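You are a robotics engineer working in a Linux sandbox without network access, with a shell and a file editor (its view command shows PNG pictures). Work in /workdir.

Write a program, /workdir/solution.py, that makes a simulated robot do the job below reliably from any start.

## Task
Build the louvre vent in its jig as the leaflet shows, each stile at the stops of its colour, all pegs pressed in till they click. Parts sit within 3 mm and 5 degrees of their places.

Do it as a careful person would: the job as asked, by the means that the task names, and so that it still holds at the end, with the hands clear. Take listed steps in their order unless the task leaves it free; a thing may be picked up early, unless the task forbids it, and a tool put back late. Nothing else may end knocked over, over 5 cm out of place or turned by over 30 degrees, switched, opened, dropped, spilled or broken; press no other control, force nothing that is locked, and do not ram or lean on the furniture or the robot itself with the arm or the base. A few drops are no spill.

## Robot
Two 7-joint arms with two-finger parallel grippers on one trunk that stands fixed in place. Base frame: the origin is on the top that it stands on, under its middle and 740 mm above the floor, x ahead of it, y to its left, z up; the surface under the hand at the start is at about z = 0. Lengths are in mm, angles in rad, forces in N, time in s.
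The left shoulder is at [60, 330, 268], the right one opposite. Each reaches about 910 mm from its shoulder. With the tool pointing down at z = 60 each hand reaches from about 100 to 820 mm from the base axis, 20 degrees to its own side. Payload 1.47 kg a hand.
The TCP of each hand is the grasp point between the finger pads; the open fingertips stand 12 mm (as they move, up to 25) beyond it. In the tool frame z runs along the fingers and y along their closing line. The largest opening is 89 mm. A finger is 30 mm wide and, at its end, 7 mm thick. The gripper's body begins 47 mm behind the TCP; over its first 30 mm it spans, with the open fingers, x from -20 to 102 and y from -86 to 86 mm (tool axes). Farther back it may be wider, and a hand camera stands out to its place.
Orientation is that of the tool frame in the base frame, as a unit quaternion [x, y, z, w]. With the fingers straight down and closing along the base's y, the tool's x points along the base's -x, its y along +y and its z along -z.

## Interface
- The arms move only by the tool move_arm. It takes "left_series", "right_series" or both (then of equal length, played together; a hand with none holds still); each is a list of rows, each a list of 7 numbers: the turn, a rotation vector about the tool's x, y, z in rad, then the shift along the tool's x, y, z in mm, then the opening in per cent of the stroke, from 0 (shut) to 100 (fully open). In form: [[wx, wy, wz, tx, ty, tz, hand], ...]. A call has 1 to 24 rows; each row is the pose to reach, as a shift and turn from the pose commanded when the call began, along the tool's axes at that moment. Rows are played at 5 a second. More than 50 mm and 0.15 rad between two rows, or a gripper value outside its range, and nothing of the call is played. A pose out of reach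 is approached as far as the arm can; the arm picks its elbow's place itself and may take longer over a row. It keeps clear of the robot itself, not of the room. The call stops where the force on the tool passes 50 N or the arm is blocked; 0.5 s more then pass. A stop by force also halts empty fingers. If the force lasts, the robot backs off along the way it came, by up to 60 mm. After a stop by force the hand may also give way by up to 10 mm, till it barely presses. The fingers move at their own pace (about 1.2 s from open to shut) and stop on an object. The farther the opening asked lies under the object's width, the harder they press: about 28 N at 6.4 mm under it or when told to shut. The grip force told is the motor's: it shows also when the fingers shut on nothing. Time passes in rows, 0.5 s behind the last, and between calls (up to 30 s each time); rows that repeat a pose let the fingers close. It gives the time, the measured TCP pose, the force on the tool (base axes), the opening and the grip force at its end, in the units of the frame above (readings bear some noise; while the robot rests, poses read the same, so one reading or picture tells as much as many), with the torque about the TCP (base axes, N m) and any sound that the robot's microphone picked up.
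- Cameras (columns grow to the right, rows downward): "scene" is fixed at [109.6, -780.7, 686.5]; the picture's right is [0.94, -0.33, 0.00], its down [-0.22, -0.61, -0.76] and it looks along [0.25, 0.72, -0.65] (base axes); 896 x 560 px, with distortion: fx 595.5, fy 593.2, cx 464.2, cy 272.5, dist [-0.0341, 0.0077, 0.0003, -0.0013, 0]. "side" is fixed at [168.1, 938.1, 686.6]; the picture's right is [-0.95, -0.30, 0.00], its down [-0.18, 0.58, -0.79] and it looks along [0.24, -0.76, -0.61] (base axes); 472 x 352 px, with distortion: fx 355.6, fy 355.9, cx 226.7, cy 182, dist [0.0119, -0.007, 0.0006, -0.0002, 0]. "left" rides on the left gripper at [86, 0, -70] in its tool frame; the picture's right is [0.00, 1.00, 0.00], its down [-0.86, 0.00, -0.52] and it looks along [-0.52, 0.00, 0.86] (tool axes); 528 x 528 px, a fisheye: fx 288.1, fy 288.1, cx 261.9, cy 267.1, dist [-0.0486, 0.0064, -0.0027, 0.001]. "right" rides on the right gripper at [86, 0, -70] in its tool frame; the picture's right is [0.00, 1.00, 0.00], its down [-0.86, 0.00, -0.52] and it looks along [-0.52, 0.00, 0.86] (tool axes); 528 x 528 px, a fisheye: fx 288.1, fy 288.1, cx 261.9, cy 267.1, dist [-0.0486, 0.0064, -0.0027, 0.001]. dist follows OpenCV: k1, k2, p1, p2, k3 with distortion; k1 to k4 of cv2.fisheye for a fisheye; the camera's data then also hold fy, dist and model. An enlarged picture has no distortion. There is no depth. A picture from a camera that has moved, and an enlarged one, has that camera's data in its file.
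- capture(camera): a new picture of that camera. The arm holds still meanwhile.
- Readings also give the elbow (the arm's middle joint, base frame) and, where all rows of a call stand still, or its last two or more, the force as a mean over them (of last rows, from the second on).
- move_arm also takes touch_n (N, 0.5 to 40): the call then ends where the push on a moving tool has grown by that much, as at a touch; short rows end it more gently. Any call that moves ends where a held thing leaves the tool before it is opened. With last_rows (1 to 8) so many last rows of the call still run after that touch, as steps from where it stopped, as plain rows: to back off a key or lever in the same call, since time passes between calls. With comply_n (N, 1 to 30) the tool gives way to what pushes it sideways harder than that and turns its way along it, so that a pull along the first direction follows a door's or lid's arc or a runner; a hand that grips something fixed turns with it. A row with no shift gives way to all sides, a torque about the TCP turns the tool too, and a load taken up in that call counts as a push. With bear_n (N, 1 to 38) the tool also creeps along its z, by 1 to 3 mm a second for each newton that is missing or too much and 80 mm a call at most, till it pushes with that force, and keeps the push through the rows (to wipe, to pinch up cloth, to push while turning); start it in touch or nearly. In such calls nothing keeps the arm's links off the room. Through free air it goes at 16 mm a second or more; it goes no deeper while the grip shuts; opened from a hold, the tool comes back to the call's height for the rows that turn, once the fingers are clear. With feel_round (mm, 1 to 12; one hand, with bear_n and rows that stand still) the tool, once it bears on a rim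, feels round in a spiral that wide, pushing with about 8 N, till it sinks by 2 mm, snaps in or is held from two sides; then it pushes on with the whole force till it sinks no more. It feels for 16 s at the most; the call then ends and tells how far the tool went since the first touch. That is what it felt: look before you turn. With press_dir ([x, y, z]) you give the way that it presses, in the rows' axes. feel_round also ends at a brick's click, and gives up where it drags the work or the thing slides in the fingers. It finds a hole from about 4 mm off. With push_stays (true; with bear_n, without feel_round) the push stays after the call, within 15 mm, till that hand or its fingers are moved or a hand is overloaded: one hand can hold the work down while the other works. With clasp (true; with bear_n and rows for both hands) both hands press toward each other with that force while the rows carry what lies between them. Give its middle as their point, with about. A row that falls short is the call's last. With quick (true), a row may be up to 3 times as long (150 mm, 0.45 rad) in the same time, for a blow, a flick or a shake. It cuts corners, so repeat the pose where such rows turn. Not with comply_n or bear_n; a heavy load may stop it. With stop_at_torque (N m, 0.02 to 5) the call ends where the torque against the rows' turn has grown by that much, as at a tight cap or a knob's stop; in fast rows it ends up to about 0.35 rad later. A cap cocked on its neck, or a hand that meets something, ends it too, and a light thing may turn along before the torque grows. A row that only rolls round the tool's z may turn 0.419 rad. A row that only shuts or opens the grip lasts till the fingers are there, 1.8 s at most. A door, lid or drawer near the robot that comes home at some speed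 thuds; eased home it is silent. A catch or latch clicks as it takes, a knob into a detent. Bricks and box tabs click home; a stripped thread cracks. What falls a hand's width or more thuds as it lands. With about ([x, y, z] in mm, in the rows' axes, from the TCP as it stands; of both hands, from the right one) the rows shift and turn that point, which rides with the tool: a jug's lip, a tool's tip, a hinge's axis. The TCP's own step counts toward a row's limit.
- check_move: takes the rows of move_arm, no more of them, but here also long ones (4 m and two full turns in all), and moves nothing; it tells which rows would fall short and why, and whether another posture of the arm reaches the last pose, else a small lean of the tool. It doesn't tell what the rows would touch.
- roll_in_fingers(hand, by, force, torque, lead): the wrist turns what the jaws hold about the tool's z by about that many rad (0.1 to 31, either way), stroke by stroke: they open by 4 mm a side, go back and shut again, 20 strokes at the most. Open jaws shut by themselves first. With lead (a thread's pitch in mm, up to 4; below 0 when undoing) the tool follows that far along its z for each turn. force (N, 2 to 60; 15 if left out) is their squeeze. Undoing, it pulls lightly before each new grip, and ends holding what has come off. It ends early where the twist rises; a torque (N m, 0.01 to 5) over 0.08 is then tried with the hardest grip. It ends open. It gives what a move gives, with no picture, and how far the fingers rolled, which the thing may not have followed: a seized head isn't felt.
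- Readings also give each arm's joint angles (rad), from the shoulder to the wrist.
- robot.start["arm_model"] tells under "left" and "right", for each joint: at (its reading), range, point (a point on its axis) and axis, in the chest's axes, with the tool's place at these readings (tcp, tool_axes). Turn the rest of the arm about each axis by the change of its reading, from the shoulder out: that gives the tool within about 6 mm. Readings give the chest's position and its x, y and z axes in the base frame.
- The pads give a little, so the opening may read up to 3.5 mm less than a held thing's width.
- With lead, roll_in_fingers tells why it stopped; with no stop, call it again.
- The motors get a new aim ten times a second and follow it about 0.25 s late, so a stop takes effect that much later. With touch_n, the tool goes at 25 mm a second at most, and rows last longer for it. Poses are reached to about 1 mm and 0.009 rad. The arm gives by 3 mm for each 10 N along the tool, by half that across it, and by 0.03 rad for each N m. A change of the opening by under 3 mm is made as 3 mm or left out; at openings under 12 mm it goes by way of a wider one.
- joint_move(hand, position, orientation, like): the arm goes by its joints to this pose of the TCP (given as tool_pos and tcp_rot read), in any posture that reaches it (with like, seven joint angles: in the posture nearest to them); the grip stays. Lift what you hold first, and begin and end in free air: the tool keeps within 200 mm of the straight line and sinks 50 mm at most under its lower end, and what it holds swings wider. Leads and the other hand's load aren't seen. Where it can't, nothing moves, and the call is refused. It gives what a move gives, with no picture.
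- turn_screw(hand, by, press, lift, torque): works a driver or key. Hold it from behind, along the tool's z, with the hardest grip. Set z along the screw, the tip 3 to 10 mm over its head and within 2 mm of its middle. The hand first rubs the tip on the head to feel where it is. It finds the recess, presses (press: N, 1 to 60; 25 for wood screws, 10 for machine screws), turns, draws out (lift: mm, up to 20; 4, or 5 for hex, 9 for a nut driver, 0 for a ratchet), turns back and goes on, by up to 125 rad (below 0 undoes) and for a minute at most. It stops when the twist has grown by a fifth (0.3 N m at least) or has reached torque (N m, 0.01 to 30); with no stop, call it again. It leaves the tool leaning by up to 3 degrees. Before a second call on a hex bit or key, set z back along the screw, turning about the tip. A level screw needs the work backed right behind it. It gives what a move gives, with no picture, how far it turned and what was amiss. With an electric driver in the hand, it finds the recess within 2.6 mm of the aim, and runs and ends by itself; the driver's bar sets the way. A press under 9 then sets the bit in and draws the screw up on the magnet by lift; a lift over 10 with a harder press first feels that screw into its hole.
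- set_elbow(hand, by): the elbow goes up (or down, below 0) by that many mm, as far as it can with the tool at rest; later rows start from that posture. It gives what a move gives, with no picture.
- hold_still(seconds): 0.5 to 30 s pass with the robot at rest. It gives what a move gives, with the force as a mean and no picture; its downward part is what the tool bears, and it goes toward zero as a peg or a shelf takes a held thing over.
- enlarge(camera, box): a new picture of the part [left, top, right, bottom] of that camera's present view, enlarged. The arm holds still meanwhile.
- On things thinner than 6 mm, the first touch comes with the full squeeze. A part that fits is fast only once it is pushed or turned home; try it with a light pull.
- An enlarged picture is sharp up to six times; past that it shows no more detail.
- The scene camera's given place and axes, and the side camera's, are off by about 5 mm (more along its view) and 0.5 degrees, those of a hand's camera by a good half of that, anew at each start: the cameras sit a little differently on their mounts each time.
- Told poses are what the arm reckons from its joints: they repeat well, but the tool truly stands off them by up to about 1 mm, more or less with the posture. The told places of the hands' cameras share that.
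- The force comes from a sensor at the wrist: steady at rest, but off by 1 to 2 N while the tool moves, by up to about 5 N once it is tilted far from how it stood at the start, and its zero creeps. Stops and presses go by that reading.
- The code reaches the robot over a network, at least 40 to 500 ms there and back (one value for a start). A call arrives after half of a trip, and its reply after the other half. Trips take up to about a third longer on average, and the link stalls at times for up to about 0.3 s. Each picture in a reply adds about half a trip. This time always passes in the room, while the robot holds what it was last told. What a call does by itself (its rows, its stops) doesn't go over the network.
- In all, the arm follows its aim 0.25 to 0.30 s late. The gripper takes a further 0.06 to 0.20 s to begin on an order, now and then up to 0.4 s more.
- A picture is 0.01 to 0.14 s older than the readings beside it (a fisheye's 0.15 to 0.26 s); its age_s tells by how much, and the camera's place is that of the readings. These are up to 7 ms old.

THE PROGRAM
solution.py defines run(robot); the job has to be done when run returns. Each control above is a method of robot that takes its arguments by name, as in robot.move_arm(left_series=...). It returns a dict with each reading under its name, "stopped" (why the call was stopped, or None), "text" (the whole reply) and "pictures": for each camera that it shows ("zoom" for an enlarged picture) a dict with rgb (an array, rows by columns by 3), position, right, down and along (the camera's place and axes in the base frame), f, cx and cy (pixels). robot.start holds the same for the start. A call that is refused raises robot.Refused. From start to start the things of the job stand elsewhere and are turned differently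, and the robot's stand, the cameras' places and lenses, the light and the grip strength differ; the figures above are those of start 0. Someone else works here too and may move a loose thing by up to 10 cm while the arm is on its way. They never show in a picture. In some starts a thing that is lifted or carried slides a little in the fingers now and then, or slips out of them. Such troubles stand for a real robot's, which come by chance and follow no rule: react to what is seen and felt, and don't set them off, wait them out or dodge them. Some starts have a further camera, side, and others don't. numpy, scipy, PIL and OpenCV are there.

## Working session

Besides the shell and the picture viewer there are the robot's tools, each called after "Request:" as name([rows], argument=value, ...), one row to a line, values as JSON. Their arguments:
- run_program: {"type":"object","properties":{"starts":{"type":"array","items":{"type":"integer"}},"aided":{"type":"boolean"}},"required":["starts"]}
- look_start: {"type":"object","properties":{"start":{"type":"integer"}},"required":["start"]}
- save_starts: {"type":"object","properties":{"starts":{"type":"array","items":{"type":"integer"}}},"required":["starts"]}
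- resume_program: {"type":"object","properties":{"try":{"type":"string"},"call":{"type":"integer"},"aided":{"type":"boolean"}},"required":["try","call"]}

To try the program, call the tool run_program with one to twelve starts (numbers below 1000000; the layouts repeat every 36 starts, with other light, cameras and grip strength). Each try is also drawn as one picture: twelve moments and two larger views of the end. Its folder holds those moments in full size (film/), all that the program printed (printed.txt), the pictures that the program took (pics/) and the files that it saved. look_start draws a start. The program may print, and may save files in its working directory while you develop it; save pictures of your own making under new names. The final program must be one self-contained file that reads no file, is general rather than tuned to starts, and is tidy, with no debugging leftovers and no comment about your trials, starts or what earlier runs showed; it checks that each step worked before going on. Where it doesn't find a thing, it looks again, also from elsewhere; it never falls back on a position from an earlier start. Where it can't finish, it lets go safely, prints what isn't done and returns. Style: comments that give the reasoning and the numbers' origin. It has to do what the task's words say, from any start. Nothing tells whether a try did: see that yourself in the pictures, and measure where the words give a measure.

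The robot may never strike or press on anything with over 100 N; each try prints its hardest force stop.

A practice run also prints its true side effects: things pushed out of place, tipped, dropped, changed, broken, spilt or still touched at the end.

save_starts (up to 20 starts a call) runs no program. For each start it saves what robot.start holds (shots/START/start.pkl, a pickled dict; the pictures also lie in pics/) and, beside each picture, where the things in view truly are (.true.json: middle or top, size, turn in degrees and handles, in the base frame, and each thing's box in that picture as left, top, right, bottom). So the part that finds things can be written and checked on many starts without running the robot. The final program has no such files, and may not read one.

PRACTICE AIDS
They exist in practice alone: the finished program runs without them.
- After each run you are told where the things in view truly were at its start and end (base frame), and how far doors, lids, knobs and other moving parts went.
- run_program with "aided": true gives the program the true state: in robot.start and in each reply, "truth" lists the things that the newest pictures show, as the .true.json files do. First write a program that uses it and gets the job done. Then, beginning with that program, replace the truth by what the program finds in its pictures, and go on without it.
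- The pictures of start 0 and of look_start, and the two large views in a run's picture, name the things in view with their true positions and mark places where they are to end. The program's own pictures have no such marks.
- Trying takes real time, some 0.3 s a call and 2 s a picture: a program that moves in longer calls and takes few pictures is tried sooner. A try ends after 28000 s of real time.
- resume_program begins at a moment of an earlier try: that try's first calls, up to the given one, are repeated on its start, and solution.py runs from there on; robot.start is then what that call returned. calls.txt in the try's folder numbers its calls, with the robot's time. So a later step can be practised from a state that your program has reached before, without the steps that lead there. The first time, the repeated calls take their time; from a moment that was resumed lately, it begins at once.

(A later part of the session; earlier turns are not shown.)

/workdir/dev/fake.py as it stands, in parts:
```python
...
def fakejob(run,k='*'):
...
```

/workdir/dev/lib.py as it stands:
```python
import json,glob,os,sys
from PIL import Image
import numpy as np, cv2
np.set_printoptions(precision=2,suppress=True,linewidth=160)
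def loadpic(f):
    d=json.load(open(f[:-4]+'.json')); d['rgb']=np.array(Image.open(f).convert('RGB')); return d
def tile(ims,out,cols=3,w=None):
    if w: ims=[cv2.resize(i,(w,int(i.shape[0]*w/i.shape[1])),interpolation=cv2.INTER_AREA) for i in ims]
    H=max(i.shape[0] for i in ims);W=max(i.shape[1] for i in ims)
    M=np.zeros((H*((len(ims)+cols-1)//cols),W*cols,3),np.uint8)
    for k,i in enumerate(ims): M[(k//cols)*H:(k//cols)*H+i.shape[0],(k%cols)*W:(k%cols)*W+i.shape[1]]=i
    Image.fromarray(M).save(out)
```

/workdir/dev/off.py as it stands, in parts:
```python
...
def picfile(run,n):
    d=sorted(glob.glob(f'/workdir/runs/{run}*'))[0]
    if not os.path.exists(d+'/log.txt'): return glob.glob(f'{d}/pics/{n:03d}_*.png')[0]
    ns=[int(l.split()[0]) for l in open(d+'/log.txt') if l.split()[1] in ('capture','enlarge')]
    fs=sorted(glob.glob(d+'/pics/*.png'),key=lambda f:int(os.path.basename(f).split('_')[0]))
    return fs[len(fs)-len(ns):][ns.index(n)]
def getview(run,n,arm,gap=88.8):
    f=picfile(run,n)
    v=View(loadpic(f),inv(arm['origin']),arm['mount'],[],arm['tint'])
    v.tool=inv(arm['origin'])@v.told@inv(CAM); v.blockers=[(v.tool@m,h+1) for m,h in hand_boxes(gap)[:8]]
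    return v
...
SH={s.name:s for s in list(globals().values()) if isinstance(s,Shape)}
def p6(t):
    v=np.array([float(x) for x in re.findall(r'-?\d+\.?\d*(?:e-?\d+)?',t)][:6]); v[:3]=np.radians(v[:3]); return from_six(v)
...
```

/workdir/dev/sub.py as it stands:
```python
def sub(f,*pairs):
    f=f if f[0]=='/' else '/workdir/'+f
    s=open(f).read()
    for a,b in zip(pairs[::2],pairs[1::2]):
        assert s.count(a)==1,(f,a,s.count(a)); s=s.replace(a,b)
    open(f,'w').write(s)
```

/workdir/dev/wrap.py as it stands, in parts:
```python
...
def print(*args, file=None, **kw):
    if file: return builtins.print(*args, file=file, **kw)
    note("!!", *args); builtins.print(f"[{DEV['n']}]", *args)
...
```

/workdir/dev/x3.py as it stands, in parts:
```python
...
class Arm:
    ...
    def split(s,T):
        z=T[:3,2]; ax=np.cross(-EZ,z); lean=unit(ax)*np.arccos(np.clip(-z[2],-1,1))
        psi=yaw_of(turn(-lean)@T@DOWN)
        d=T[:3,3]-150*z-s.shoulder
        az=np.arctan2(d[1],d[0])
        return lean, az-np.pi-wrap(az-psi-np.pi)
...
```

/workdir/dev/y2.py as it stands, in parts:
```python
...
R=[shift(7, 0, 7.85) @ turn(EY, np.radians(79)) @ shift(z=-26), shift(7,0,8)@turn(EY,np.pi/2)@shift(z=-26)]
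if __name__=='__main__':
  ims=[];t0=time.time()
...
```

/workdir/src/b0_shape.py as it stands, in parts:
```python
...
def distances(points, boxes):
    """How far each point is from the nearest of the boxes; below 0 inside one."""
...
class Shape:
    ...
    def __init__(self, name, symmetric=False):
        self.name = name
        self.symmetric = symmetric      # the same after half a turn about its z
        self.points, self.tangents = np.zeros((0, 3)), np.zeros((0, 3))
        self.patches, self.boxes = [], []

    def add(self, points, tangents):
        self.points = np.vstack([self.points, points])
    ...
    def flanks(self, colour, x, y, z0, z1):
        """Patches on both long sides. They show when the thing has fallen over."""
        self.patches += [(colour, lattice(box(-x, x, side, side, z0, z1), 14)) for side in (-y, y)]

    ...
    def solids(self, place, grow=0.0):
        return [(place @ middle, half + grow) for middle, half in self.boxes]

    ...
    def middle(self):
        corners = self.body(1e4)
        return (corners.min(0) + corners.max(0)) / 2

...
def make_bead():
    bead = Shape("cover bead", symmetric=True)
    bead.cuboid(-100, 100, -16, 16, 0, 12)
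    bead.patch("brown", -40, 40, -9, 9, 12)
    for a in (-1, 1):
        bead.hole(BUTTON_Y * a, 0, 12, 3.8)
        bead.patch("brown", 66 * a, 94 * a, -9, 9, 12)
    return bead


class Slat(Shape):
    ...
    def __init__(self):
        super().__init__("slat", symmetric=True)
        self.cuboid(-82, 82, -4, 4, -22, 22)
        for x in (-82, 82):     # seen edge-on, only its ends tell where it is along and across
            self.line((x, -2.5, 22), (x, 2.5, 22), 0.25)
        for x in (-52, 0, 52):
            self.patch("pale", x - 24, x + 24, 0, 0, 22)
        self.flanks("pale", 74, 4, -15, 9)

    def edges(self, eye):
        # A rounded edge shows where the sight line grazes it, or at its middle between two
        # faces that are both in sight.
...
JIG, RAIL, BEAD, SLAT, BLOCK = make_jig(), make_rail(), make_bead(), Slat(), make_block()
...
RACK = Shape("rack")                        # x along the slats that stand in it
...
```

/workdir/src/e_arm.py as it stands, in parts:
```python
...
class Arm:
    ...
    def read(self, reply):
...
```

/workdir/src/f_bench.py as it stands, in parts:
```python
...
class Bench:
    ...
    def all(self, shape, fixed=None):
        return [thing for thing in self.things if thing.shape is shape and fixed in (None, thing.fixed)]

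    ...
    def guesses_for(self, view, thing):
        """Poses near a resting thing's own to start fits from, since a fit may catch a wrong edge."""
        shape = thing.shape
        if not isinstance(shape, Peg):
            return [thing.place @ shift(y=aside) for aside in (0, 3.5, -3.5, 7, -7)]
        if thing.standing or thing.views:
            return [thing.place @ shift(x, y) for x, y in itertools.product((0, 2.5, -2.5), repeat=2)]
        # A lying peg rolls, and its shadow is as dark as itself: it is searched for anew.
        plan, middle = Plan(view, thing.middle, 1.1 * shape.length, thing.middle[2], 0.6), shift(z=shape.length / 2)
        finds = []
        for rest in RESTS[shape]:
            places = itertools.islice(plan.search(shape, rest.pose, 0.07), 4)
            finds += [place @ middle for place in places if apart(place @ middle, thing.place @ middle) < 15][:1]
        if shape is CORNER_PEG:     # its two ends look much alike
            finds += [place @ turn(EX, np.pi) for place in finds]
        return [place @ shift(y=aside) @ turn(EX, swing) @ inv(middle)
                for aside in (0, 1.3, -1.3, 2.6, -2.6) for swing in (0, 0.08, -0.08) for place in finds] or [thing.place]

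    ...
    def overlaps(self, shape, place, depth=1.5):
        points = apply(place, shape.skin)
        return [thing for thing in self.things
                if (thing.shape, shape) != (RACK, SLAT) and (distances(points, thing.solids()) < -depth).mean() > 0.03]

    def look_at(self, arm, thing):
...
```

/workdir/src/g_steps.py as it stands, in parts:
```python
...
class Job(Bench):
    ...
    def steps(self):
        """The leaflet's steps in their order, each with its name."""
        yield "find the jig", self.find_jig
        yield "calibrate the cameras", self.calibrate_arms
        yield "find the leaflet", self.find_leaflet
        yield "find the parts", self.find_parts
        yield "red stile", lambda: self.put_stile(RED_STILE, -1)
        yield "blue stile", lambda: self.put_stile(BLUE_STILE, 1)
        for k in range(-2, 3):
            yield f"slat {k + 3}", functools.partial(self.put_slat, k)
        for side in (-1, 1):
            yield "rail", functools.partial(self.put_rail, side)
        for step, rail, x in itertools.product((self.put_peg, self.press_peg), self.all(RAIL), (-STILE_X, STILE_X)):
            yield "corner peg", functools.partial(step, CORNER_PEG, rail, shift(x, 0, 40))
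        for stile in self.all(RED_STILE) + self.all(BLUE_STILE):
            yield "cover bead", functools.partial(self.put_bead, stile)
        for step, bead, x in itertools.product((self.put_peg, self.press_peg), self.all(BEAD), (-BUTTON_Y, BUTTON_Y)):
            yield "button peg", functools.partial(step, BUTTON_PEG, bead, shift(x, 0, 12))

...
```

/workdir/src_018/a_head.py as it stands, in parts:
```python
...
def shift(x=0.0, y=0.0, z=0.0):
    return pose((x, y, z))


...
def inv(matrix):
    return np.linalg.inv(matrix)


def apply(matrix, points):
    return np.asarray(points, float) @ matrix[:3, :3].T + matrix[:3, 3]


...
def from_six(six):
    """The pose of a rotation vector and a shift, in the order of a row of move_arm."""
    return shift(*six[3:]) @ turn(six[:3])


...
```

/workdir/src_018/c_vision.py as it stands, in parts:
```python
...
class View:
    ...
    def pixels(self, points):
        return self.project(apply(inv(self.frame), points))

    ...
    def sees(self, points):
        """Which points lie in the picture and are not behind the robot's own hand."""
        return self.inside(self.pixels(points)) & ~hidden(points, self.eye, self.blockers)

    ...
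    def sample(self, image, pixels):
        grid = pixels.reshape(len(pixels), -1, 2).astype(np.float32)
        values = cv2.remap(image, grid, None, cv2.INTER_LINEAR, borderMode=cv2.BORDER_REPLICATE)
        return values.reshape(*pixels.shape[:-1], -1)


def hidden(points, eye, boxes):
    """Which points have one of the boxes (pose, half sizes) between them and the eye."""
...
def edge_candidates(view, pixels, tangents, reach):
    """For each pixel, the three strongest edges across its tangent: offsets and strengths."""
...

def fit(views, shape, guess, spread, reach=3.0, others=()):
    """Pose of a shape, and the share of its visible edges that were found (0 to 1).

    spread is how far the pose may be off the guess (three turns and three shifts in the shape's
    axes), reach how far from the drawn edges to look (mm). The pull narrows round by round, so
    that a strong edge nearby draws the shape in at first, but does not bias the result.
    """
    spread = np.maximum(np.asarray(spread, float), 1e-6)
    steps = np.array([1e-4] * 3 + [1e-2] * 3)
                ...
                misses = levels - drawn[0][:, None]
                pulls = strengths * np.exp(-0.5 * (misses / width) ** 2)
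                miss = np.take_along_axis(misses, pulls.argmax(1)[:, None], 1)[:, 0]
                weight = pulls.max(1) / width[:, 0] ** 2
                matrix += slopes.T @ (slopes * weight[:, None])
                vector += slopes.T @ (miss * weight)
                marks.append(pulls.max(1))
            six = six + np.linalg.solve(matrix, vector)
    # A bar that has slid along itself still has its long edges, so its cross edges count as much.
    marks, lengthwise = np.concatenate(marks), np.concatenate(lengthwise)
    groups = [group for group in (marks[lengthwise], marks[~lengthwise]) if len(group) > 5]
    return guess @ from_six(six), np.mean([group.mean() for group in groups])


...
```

View /tmp/m.png

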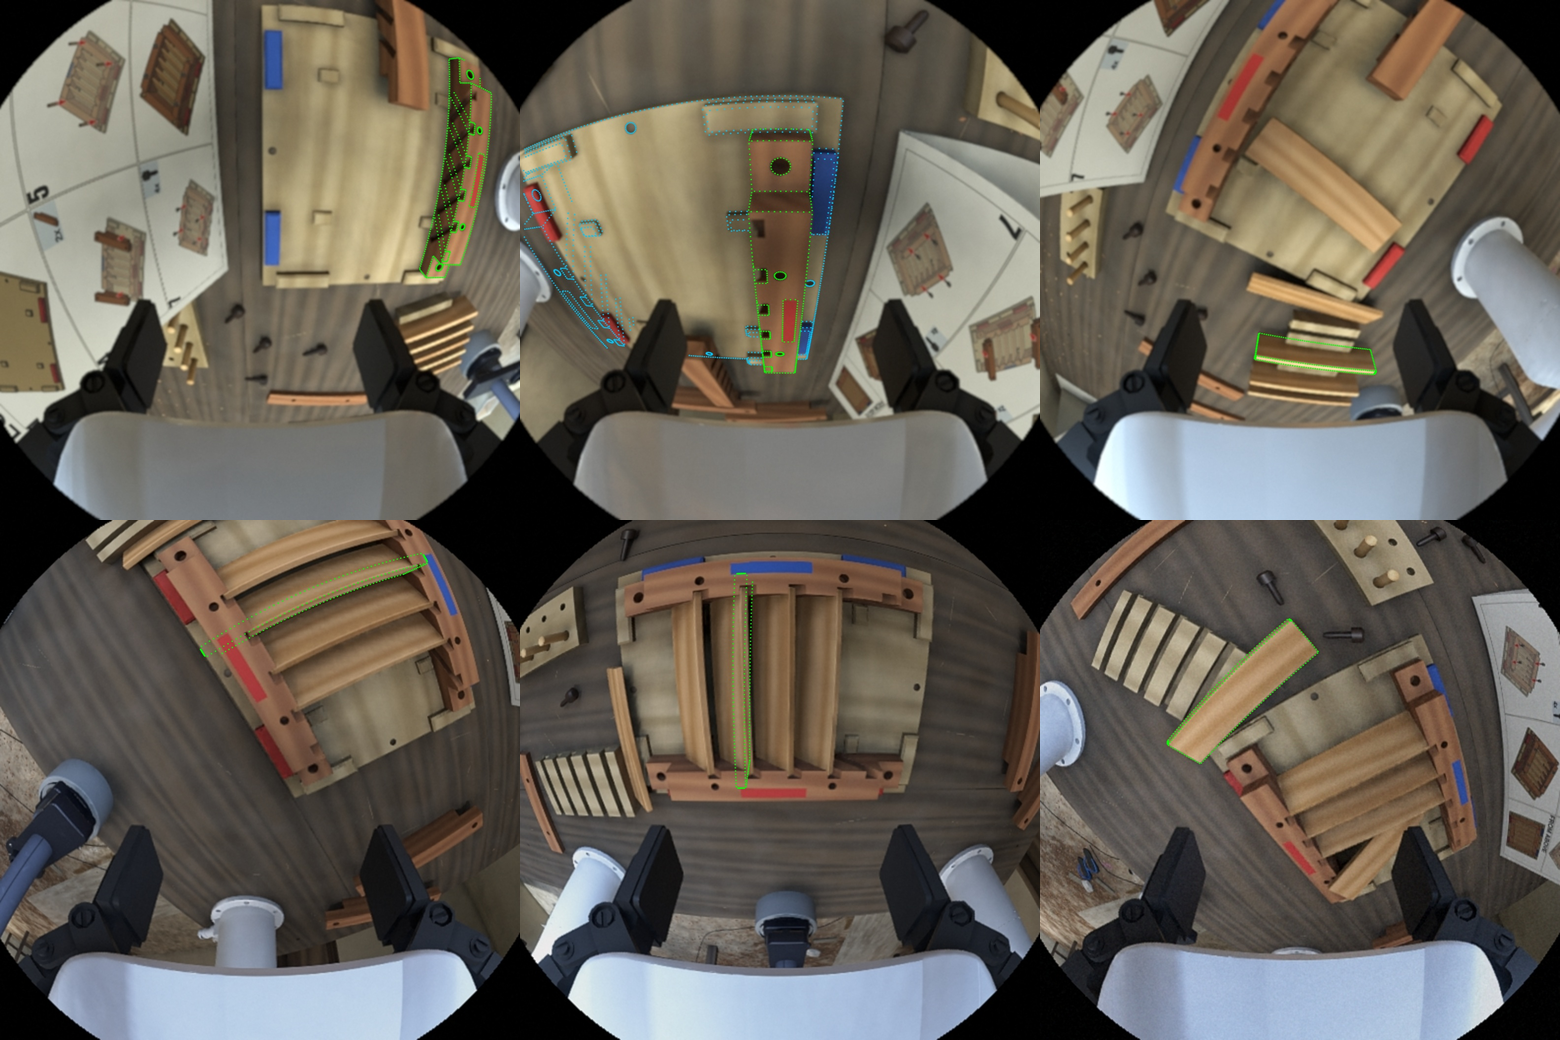

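```bash
cd /workdir; awk -F'[][]' '$2>=176 && $2<=335' runs/027_start6/notes.txt | grep -v 'cand\|False\|fallen\|true-est take' | sed 's/  */ /g' | cut -c1-120 | head -60; python3 - <<'EOF'
import ast,re
last=None
for l in open('/workdir/runs/027_start6/truth.txt'):
    n,t=l.split(' ',1); t=[tuple(int(x) for x in c) for nm,c in ast.literal_eval(t) if 'slat' in nm and c[1]<160]
    if t!=last: print(n,t)
    last=t
EOF
```

```text
[177] take <[-180. 0. 0.] [-12. 0. 26.8]> (8, 16.5, np.float64(0.0))
[182] confirm slat right 0.87 <[ 0.5 0. -0.1] [-0.7 -0.4 -0.8]>
[184] confirm slat right 0.76 <[1.9 0. 0.1] [ 0.4 -0. 0.8]>
[188] DROPPED slat <[ 8.6 -3.3 17.7] [-44.6 158.9 115.5]>
[189] !! slat 1: the slat slipped out of the fingers
[194] confirm slat right 0.44 <[-0.9 0. 0.2] [-0.9 0.7 -1.4]>
[194] confirm slat right 0.61 <[ 0.4 -0. -1.4] [-0.5 -2. -1.6]>
[195] confirm button peg right 0.81 <[1. 0.3 0. ] [-0. -0.5 -0.8]>
[196] confirm button peg right 0.79 <[-0.5 -0.7 0. ] [ 0.2 -1.2 -0. ]>
[200] confirm slat right 0.91 <[ 4.4 -0. 1.4] [0.5 0.6 0.7]>
[201] confirm button peg right 0.75 <[-0.6 -0.4 0. ] [-0.1 0.2 0.8]>
[202] confirm button peg right 0.74 <[-0.1 -0. 0. ] [-0.2 0.3 0.3]>
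[204] take <[-180. 0. 0.] [-12. 0. 26.8]> (8, 16.5, np.float64(0.0))
[207] confirm slat right 0.68 <[-0.4 0.6 0.1] [ 0.6 -0.2 0.6]>
[209] confirm slat right 0.55 <[ 0.1 0. -0. ] [-0.5 0.1 -0.4]>
[215] held 0.78 <[ 0.1 0. -0.1] [-1. -0.6 -0.3]>
[215] sight 0.82 <[ 0.1 0.1 -0. ] [-0.1 -0.6 -0.6]>
[215] true-est held [ 1.4 -0.8 1.1]
[217] in <[-0.2 0.1 0. ] [ 0.5 2.4 46.7]> [-0.5 0.9 -0.3]
[225] touch <[ 0.2 -0. 0.1] [ 0.1 0.2 -0.5]> [ 0.2 1.1 -0.4]
[226] ===== 7 slat 2 487s
[228] take <[-180. 0. 0.] [-12. 0. 26.8]> (8, 16.5, np.float64(0.0))
[233] confirm slat right 0.76 <[ 0.1 -0.2 -0.1] [-0.4 -0. 0.2]>
[235] confirm slat right 0.62 <[0.2 0.7 0.1] [ 0.4 -0. 0.1]>
[241] held 0.88 <[ 0.1 -0. -0.4] [-0.2 -0.6 -0.2]>
[241] sight 0.77 <[-0.1 0.2 0.1] [0.3 0. 0.1]>
[241] true-est held [ 1.2 -0.8 0.8]
[243] in <[-0.2 -0.1 -0.1] [-0.2 2.7 46.4]> [ 0. 1.1 -0.9]
[251] touch <[0. 0. 0.2] [-0.5 -0. -0.4]> [-0.4 0.6 0.5]
[252] ===== 8 slat 3 525s
[254] take <[-180. 0. 0.] [-12. 0. 26.8]> (8, 16.5, np.float64(0.0))
[259] confirm slat right 0.36 <[-1.3 -0. -0.2] [ 0.3 0.6 -3. ]>
[259] !! slat 3: the slat is not where it was seen
[268] !! slat 3: the right hand was stopped on its way: stopped in row 9 (left hand): the arm was blocked (arm near the 
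[270] take <[-180. 0. 0.] [-32. 0. 26.8]> (8, 16.5, np.float64(0.6666666666666666))
[273] confirm slat right 0.89 <[-0.7 0. 0. ] [-1.1 -1.7 -0.4]>
[275] confirm slat right 0.71 <[ 0.8 -0. -0. ] [ 0.4 -0.2 0.8]>
[282] held 0.92 <[ 0.2 -0. -0.4] [-0.1 -0.9 0.1]>
[282] sight 0.79 <[-0.1 0.2 0. ] [ 0.4 -0.9 0. ]>
[282] true-est held [ 1.4 -0.3 1.4]
[284] in <[ 0.1 -0.2 0.3] [-0.4 2.1 46.1]> [ 0.4 1. -0.7]
[292] touch <[ 0. 0.1 -0.1] [ 0.7 -0.9 -0.7]> [-0.1 0.6 0.8]
[293] ===== 9 slat 4 569s
[295] take <[-180. 0. 0.] [-12. 0. 26.8]> (8, 16.5, np.float64(0.0))
[300] confirm slat right 0.75 <[-2.4 -0. 0.1] [-1.6 -2.4 -1.4]>
[302] confirm slat right 0.52 <[-0.7 0. 0.3] [ 0. -0.7 0.5]>
[309] held 0.79 <[ 0.2 0. -0.3] [ 2.7 -0.9 -1.9]>
[309] sight 0.80 <[-0.1 0.2 0. ] [ 0.2 -0.4 -0. ]>
[309] true-est held [-7.2 3. -1.7]
[311] in <[ 0.2 0.7 -0.2] [ 2.6 4.1 48.2]> [ 1.6 -1. 5.6]
[319] touch <[0.1 0.2 0.1] [ 0.3 -1.1 0.6]> [0.1 1.2 0.2]
[320] ===== 10 slat 5 617s
1 []
213 [(373, 103, 118)]
214 [(413, 40, 82)]
216 [(365, 45, 78)]
217 [(366, 55, 68)]
218 [(364, 87, 33)]
225 [(365, 87, 33)]
239 [(363, 94, 118), (365, 87, 33)]
240 [(413, 4, 82), (365, 87, 33)]
242 [(364, 10, 78), (365, 87, 33)]
243 [(366, 20, 68), (365, 87, 33)]
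244 [(365, 51, 33), (365, 87, 33)]
245 [(365, 52, 33), (365, 87, 33)]
246 [(365, 51, 33), (365, 87, 33)]
279 [(348, 102, 120), (365, 51, 33), (365, 87, 33)]
280 [(413, -33, 122), (365, 51, 33), (365, 87, 33)]
281 [(413, -32, 82), (365, 51, 33), (365, 87, 33)]
283 [(364, -27, 78), (365, 51, 33), (365, 87, 33)]
284 [(366, -17, 67), (365, 51, 33), (365, 87, 33)]
285 [(365, 15, 33), (365, 51, 33), (365, 87, 33)]
306 [(336, 103, 112), (365, 15, 33), (365, 51, 33), (365, 87, 33)]
307 [(393, -28, 116), (365, 15, 33), (365, 51, 33), (365, 87, 33)]
308 [(408, -63, 78), (365, 15, 33), (365, 51, 33), (365, 87, 33)]
310 [(355, -59, 75), (365, 15, 33), (365, 51, 33), (365, 87, 33)]
311 [(359, -49, 67), (365, 15, 33), (365, 51, 33), (365, 87, 33)]
312 [(356, -46, 53), (365, 15, 33), (365, 51, 33), (365, 87, 33)]
313 [(357, -30, 47), (365, 15, 33), (365, 51, 33), (365, 87, 33)]
314 [(357, -30, 45), (365, 15, 33), (365, 51, 33), (365, 87, 33)]
315 [(357, -31, 43), (365, 15, 33), (365, 51, 33), (365, 87, 33)]
317 [(356, -33, 39), (365, 15, 33), (365, 51, 33), (365, 87, 33)]
318 [(356, -33, 38), (365, 15, 33), (365, 51, 33), (365, 87, 33)]
319 [(355, -31, 38), (365, 15, 33), (365, 51, 33), (365, 87, 33)]
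320 [(354, -31, 38), (365, 15, 33), (365, 51, 33), (365, 87, 33)]
```

```bash
cd /workdir; python3 - <<'EOF'
import sys; sys.path.insert(0,'/workdir/dev')
from off import *
a=cv2.imread('runs/027_start6/o0309_held.jpg'); b=cv2.resize(cv2.imread(picfile('027_start6',309)),None,fx=2,fy=2,interpolation=cv2.INTER_CUBIC); c=cv2.imread('runs/027_start6/o0302_take.jpg')
cv2.imwrite('/tmp/m.png',np.hstack([x[:900,250:800] for x in (a,b,c)]))
EOF
awk '$1>=301 && $1<=312' runs/027_start6/log.txt | cut -c1-220 | sed 's/  */ /g'
```

```text
301 move_arm right {'right_series': 4, 'touch_n': 6} 2.3s 375.1 [228.5 330. 61.9] [-0.1 0.3 0. ] 16.8 [ 1.19 0.98 0.25 1.06 -0.24 1.16 1.01] None {'stops so far': 1}
302 capture None {'camera': 'right'} 0.7s
303 move_arm right {'right_series': 1} 1.2s 376.4 [228.3 329.9 61.7] [-0.2 0.2 -0.1] 8.0 [ 1.19 0.98 0.25 1.06 -0.24 1.16 1.01] None {'left_mean force': [0.28, 0.22, -0.29], 'right_mean force': [-0.27, 0.31, -0.09
304 move_arm right {'right_series': 5} 1.8s 378.0 [226.6 331.9 112.8] [-0.3 0.4 -0.8] 8.0 [ 1.2 0.93 0.26 0.99 -0.23 1.27 1. ] None {'stops so far': 1}
305 check_move right {'right_series': 3} 0.7s every row is in reach
306 move_arm right {'right_series': 8} 2.3s 381.1 [328.3 88.7 139.7] [ 0.1 1. -0.8] 8.0 [0.55 0.05 0.42 2.39 0.61 0.4 0.25] None {'stops so far': 1}
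307 move_arm right {'right_series': 4} 2.0s 383.3 [385.2 -48.9 139.5] [ 0.3 1.3 -1. ] 8.0 [ 0.33 -0.11 0.17 2.57 1.21 0.69 -0.51] None {'stops so far': 1}
308 move_arm right {'right_series': 3} 1.9s 385.3 [400. -85. 100.] [ 0.3 1.2 -0.7] 8.0 [ 0.27 0.01 0.09 2.57 1.32 0.75 -0.75] None {'stops so far': 1}
309 capture None {'camera': 'right'} 0.9s
310 move_arm right {'right_series': 3} 1.4s 386.9 [348.4 -81.3 97.3] [ 0.4 1.2 -0.8] 8.0 [ 0.29 -0.09 0.12 2.69 1.34 0.77 -0.74] None {'stops so far': 1}
311 move_arm right {'right_series': 11, 'touch_n': 14} 4.9s 389.7 [352. -71. 89.1] [ 1.6 -1. 5.6] 8.0 [ 0.32 -0.05 0.14 2.68 1.44 0.71 -0.79] None {'stops so far': 1}
312 move_arm right {'right_series': 1} 3.8s 391.1 [351.7 -70.8 89.1] [ 0.2 1. -0.6] 13.2 [ 0.32 -0.05 0.14 2.68 1.44 0.71 -0.79] None {'left_mean force': [0.4, 0.11, -0.36], 'right_mean force': [0.2, 1.09, -0.44],
```

View /tmp/m.png

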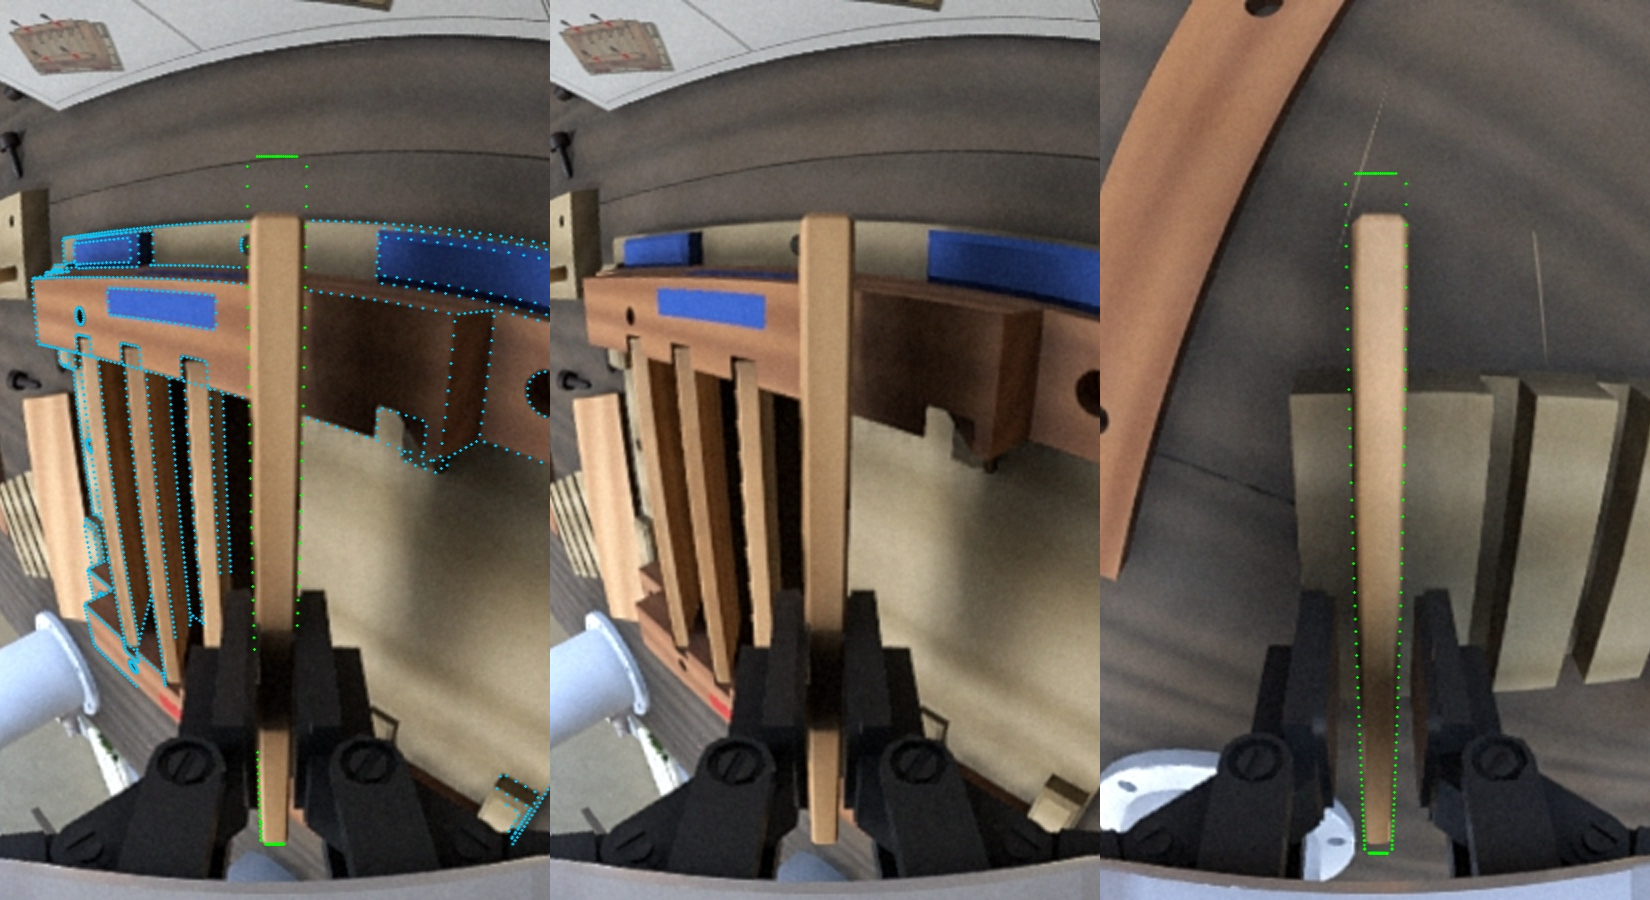

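```bash
cd /workdir; cp -r src src_027; cat dev/sub.py; python3 - <<'EOF'
import glob,re,numpy as np
rows=[]
for f in sorted(glob.glob('/workdir/runs/02[0-7]*/notes.txt')):
    step=''
    for l in open(f):
        if '=====' in l: step=l
        if 'slat' in step and re.match(r'\[\d+\] in ',l):
            v=[float(x) for x in re.findall(r'-?\d+\.?\d*',l[l.index('<'):])]
            rows.append((v[5],np.linalg.norm(v[6:9]),f[14:26],l[:6]))
rows.sort(key=lambda r:-r[1]); print(len(rows)); [print(r) for r in rows[:8]]; print(np.percentile([r[0] for r in rows],[1,10,50,90,99]))
EOF
```

```text
def sub(f,*pairs):
    f=f if f[0]=='/' else '/workdir/'+f
    s=open(f).read()
    for a,b in zip(pairs[::2],pairs[1::2]):
        assert s.count(a)==1,(f,a,s.count(a)); s=s.replace(a,b)
    open(f,'w').write(s)
47
(48.2, np.float64(5.909314681077662), '027_start6/n', '[311] ')
(45.8, np.float64(3.7815340802378077), '027_start10/', '[390] ')
(47.7, np.float64(3.1064449134018135), '027_start9/n', '[199] ')
(46.5, np.float64(2.8653097563788807), '027_start5/n', '[199] ')
(48.0, np.float64(2.817800560721074), '027_start3/n', '[656] ')
(46.4, np.float64(2.7928480087537886), '027_start7/n', '[218] ')
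(47.0, np.float64(2.7586228448267445), '027_start3/n', '[801] ')
(45.7, np.float64(2.7202941017470885), '027_start5/n', '[309] ')
[45.592 45.8   46.4   47.04  48.108]
```

```bash
cd /workdir; cat > /tmp/e1.py <<'EOF'
import sys; sys.path.insert(0,'/workdir/dev')
from sub import sub
sub('src/b0_shape.py',
'''        self.patches, self.boxes = [], []
''','''        self.patches, self.boxes = [], []
        self.plain = np.zeros((0, 2, 3))    # pairs of points on one face, with no edge between them
''',
'''        self.flanks("pale", 74, 4, -15, 9)
''','''        self.flanks("pale", 74, 4, -15, 9)
        self.plain = np.array([[(a * x, y, z), (a * (x + 3), y, z)] for a in (-1, 1) for x in range(65, 78, 2)
                               for y, z in ((0, 22), (-4, 12), (4, 12))], float)
''')
sub('src/c_vision.py',
'''def fit(views,''','''def edge_marks(view, pixels, tangents, width):
    """How well an edge shows within about width pixels of each pixel, 0 to 1."""
    if not len(pixels):
        return np.zeros(0)
    _, offsets, strengths = edge_candidates(view, pixels, tangents, 2.5 * width.max())
    return (strengths * np.exp(-0.5 * (offsets / width[:, None]) ** 2)).max(1)


def share_of(marks, lengthwise):
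    """A bar that has slid along itself still has its long edges, so its cross edges count as much."""
    groups = [group for group in (marks[lengthwise], marks[~lengthwise]) if len(group) > 5]
    return np.mean([group.mean() for group in groups]) if groups else 0.0


def overshoot(view, shape, place, others):
    """1 where a face that should be plain is cut by a step: the thing ends short of its drawing."""
    pairs = apply(place, shape.plain)
    shown = (view.sees(pairs) & ~hidden(pairs, view.eye, [*others, *shape.solids(place, -0.25)])).all(1)
    if not shown.any():
        return 0.0
    ends = view.sample(view.log, view.pixels(pairs[shown])).mean(-1)
    return np.clip((np.abs(ends[:, 0] - ends[:, 1]).max() - 0.2) / 0.2, 0, 1)


def fit(views,''',
'''    # A bar that has slid along itself still has its long edges, so its cross edges count as much.
    marks, lengthwise = np.concatenate(marks), np.concatenate(lengthwise)
    groups = [group for group in (marks[lengthwise], marks[~lengthwise]) if len(group) > 5]
    return guess @ from_six(six), np.mean([group.mean() for group in groups])
''','''    place, share = guess @ from_six(six), share_of(np.concatenate(marks), np.concatenate(lengthwise))
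    return place, share * (1 - 0.4 * np.mean([overshoot(view, shape, place, others) for view in views]))
''')
sub('src/g_steps.py',
'''            return [thing.place @ shift(y=aside) for aside in (0, 3.5, -3.5, 7, -7)]
''','''            return [thing.place @ shift(x, y) for x, y in ((0, 0), (0, 3.5), (0, -3.5), (6, 0), (-6, 0), (0, 7), (0, -7))]
''',
'''        points = apply(place, shape.skin)
        return [thing for thing in self.things
                if (thing.shape, shape) != (RACK, SLAT) and (distances(points, thing.solids()) < -depth).mean() > 0.03]
''','''        """The things that this one would be sunk into, with its skin or with its very core."""
        skin, core = apply(place, shape.skin), np.array([middle[:3, 3] for middle, _ in shape.solids(place)])
        return [thing for thing in self.things if (thing.shape, shape) != (RACK, SLAT)
                and ((distances(skin, thing.solids()) < -depth).mean() > 0.03 or distances(core, thing.solids()).min() < -1)]
''')
EOF
python3 /tmp/e1.py
cat > dev/falls.py <<'EOF'
# offline test of search_fallen on recorded drops of bars
from fake import *
import ast, time
np.set_printoptions(precision=1,suppress=True,linewidth=200)
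KEY={'red stile':'red-marked','blue stile':'blue-marked','slat':'slat','rail':'rail','cover bead':'bead'}
def cases(pattern):
    for d in sorted(glob.glob(f'/workdir/runs/{pattern}')):
        run=os.path.basename(d); notes=open(d+'/notes.txt').read().split('\n'); log=open(d+'/log.txt').read().split('\n')
        truth={int(l.split(' ',1)[0]):ast.literal_eval(l.split(' ',1)[1]) for l in open(d+'/truth.txt')}
        k=None; first=True
        for i,l in enumerate(notes):
            m=re.match(r'\[(\d+)\] ===== (\d+) ',l)
            if m: k=int(m[2]); first=True
            m=re.match(r'\[(\d+)\] DROPPED (.*) (<.*)',l)
            if m and m[2] in KEY and first:
                first=False; n=int(m[1]); end=next(int(x[1:x.index(']')]) for x in notes[i+2:] if ' take ' in x[:14] or '!!' in x)
                ns=[(int(x.split()[0]),'left' if "'left'" in x else 'right') for x in log if x and x.split()[1]=='capture' and n<int(x.split()[0])<=end]
                yield run,k,SH[m[2]],p6(m[3]),ns,truth
def setup(run,k,shape,drop,ns,truth):
    job=fakejob(run,f'{k:02d}'); arms={a.side:a for a in job.both}; o=job.both[0].origin
    views=[getview(run,n,vars(arms[s])) for n,s in ns]
    true=[apply(inv(o),c) for nm,c in truth[max(t for t in truth if t<=ns[-1][0])] if KEY[shape.name] in nm]
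    loose=job.all(shape,False)
    gone=max(loose,key=lambda t:min(np.linalg.norm(t.middle-c) for c in true)); job.things.remove(gone)
    new=max(true,key=lambda c:min([np.linalg.norm(t.middle-c) for t in job.all(shape)]+[999]))
    return job,views,new
if __name__=='__main__':
    for i,c in enumerate(cases('027_*')):
        job,views,new=setup(*c); print(i,c[0],c[1],c[2].name,c[3][:3,3],'->',new,[n for n,_ in c[4]])
EOF
cd dev; python3 falls.py
```

```text
0 027_start1 4 red stile [-77.1 -65.   67.4] -> [-43.9 -70.   32.1] [123, 127]
1 027_start1 8 slat [ 30.5  19.5 118.4] -> [11.3 91.3 40.9] [378, 382]
2 027_start1 10 slat [-47.5  76.8 140.1] -> [-64.8 121.9  45.9] [495, 499]
3 027_start1 11 rail [ -14.1 -154.    59.3] -> [ -41.2 -226.    19.2] [548, 552]
4 027_start1 12 rail [  30.  -270.7   87.5] -> [  41.4 -365.6   19.4] [589, 593]
5 027_start10 5 blue stile [  59.4 -113.9   96.8] -> [ -15.2 -260.    16.6] [174, 178]
6 027_start10 8 slat [-20.7 135.9 114. ] -> [-49.8 182.9  26. ] [318, 322]
7 027_start10 10 slat [ -5.9  48.2 120. ] -> [-25.7 129.   29. ] [442, 446]
8 027_start11 5 blue stile [ 57.5 -95.1  96.7] -> [  -3.6 -187.9   28.7] [144, 148, 152, 157]
9 027_start11 6 slat [-41.  129.6 115.9] -> [-76.8 170.1  14.8] [200, 205]
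10 027_start3 4 red stile [-91.1  -0.4  67.8] -> [-41.4 -23.1  31.8] [127, 131, 135]
11 027_start3 5 blue stile [-160.2 -202.4  106.3] -> [-92.4  -0.2  31.8] [407, 430]
12 027_start3 6 slat [ -4.8 114.3 115.1] -> [-17.6 173.9  25.7] [520, 525]
13 027_start3 11 rail [  22.2 -264.2   87.1] -> [  31.  -344.    19.8] [835, 839]
14 027_start4 8 slat [-19.6 192.  112.7] -> [-34.1 226.6  26.5] [252, 256]
15 027_start4 10 slat [ -7.2 110.6 116.9] -> [-25.1 222.7  26.5] [375, 379]
16 027_start4 21 cover bead [-40.6 257.7 112.3] -> [-27.2 321.7  28.4] [613, 618]
17 027_start5 6 slat [-23.4 101.9 116. ] -> [-56.7 141.6  43.7] [179, 183]
18 027_start5 12 rail [ -46.5 -156.8   87. ] -> [ -58.5 -251.5   20.2] [453, 457]
19 027_start6 5 blue stile [ -24.2 -193.    96.6] -> [ -50.8 -245.5   20.7] [151, 155]
20 027_start6 6 slat [-44.6 158.9 115.5] -> [-57.2 181.5  21.1] [194, 200]
21 027_start7 4 red stile [-88.3  -0.7  37.6] -> [-89.2 -23.3  37.1] [125, 129]
22 027_start7 8 slat [  0.3  46.1 117.6] -> [-29.4 125.8  30.3] [247, 251]
23 027_start7 10 slat [-25.7  84.8 114.8] -> [-54.4 157.8  17.3] [357, 361, 365]
24 027_start8 4 red stile [-23.9 -88.2  67.4] -> [ -20.4 -142.7   29. ] [121, 125]
25 027_start8 11 rail [ -14.1 -192.5   87.2] -> [ -19.1 -281.7   20.1] [352, 356]
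26 027_start9 4 red stile [ -15.8 -166.6   67.1] -> [  -3.6 -184.7   20.5] [124, 128]
27 027_start9 12 rail [  50.2 -327.6   88.1] -> [  19.  -490.6   15.7] [408, 412]Traceback (most recent call last):
  File "/tmp/e1.py", line 46, in <module>
    sub('src/g_steps.py',
    ~~~^^^^^^^^^^^^^^^^^^
    '''            return [thing.place @ shift(y=aside) for aside in (0, 3.5, -3.5, 7, -7)]
    ^^^^^^^^^^^^^^^^^^^^^^^^^^^^^^^^^^^^^^^^^^^^^^^^^^^^^^^^^^^^^^^^^^^^^^^^^^^^^^^^^^^^^^^
    ...<8 lines>...
                    and ((distances(skin, thing.solids()) < -depth).mean() > 0.03 or distances(core, thing.solids()).min() < -1)]
                    ^^^^^^^^^^^^^^^^^^^^^^^^^^^^^^^^^^^^^^^^^^^^^^^^^^^^^^^^^^^^^^^^^^^^^^^^^^^^^^^^^^^^^^^^^^^^^^^^^^^^^^^^^^^^^
    ''')
    ^^^^
  File "/workdir/dev/sub.py", line 5, in sub
    assert s.count(a)==1,(f,a,s.count(a)); s=s.replace(a,b)
           ^^^^^^^^^^^^^
AssertionError: ('/workdir/src/g_steps.py', '            return [thing.place @ shift(y=aside) for aside in (0, 3.5, -3.5, 7, -7)]\n', 0)
```

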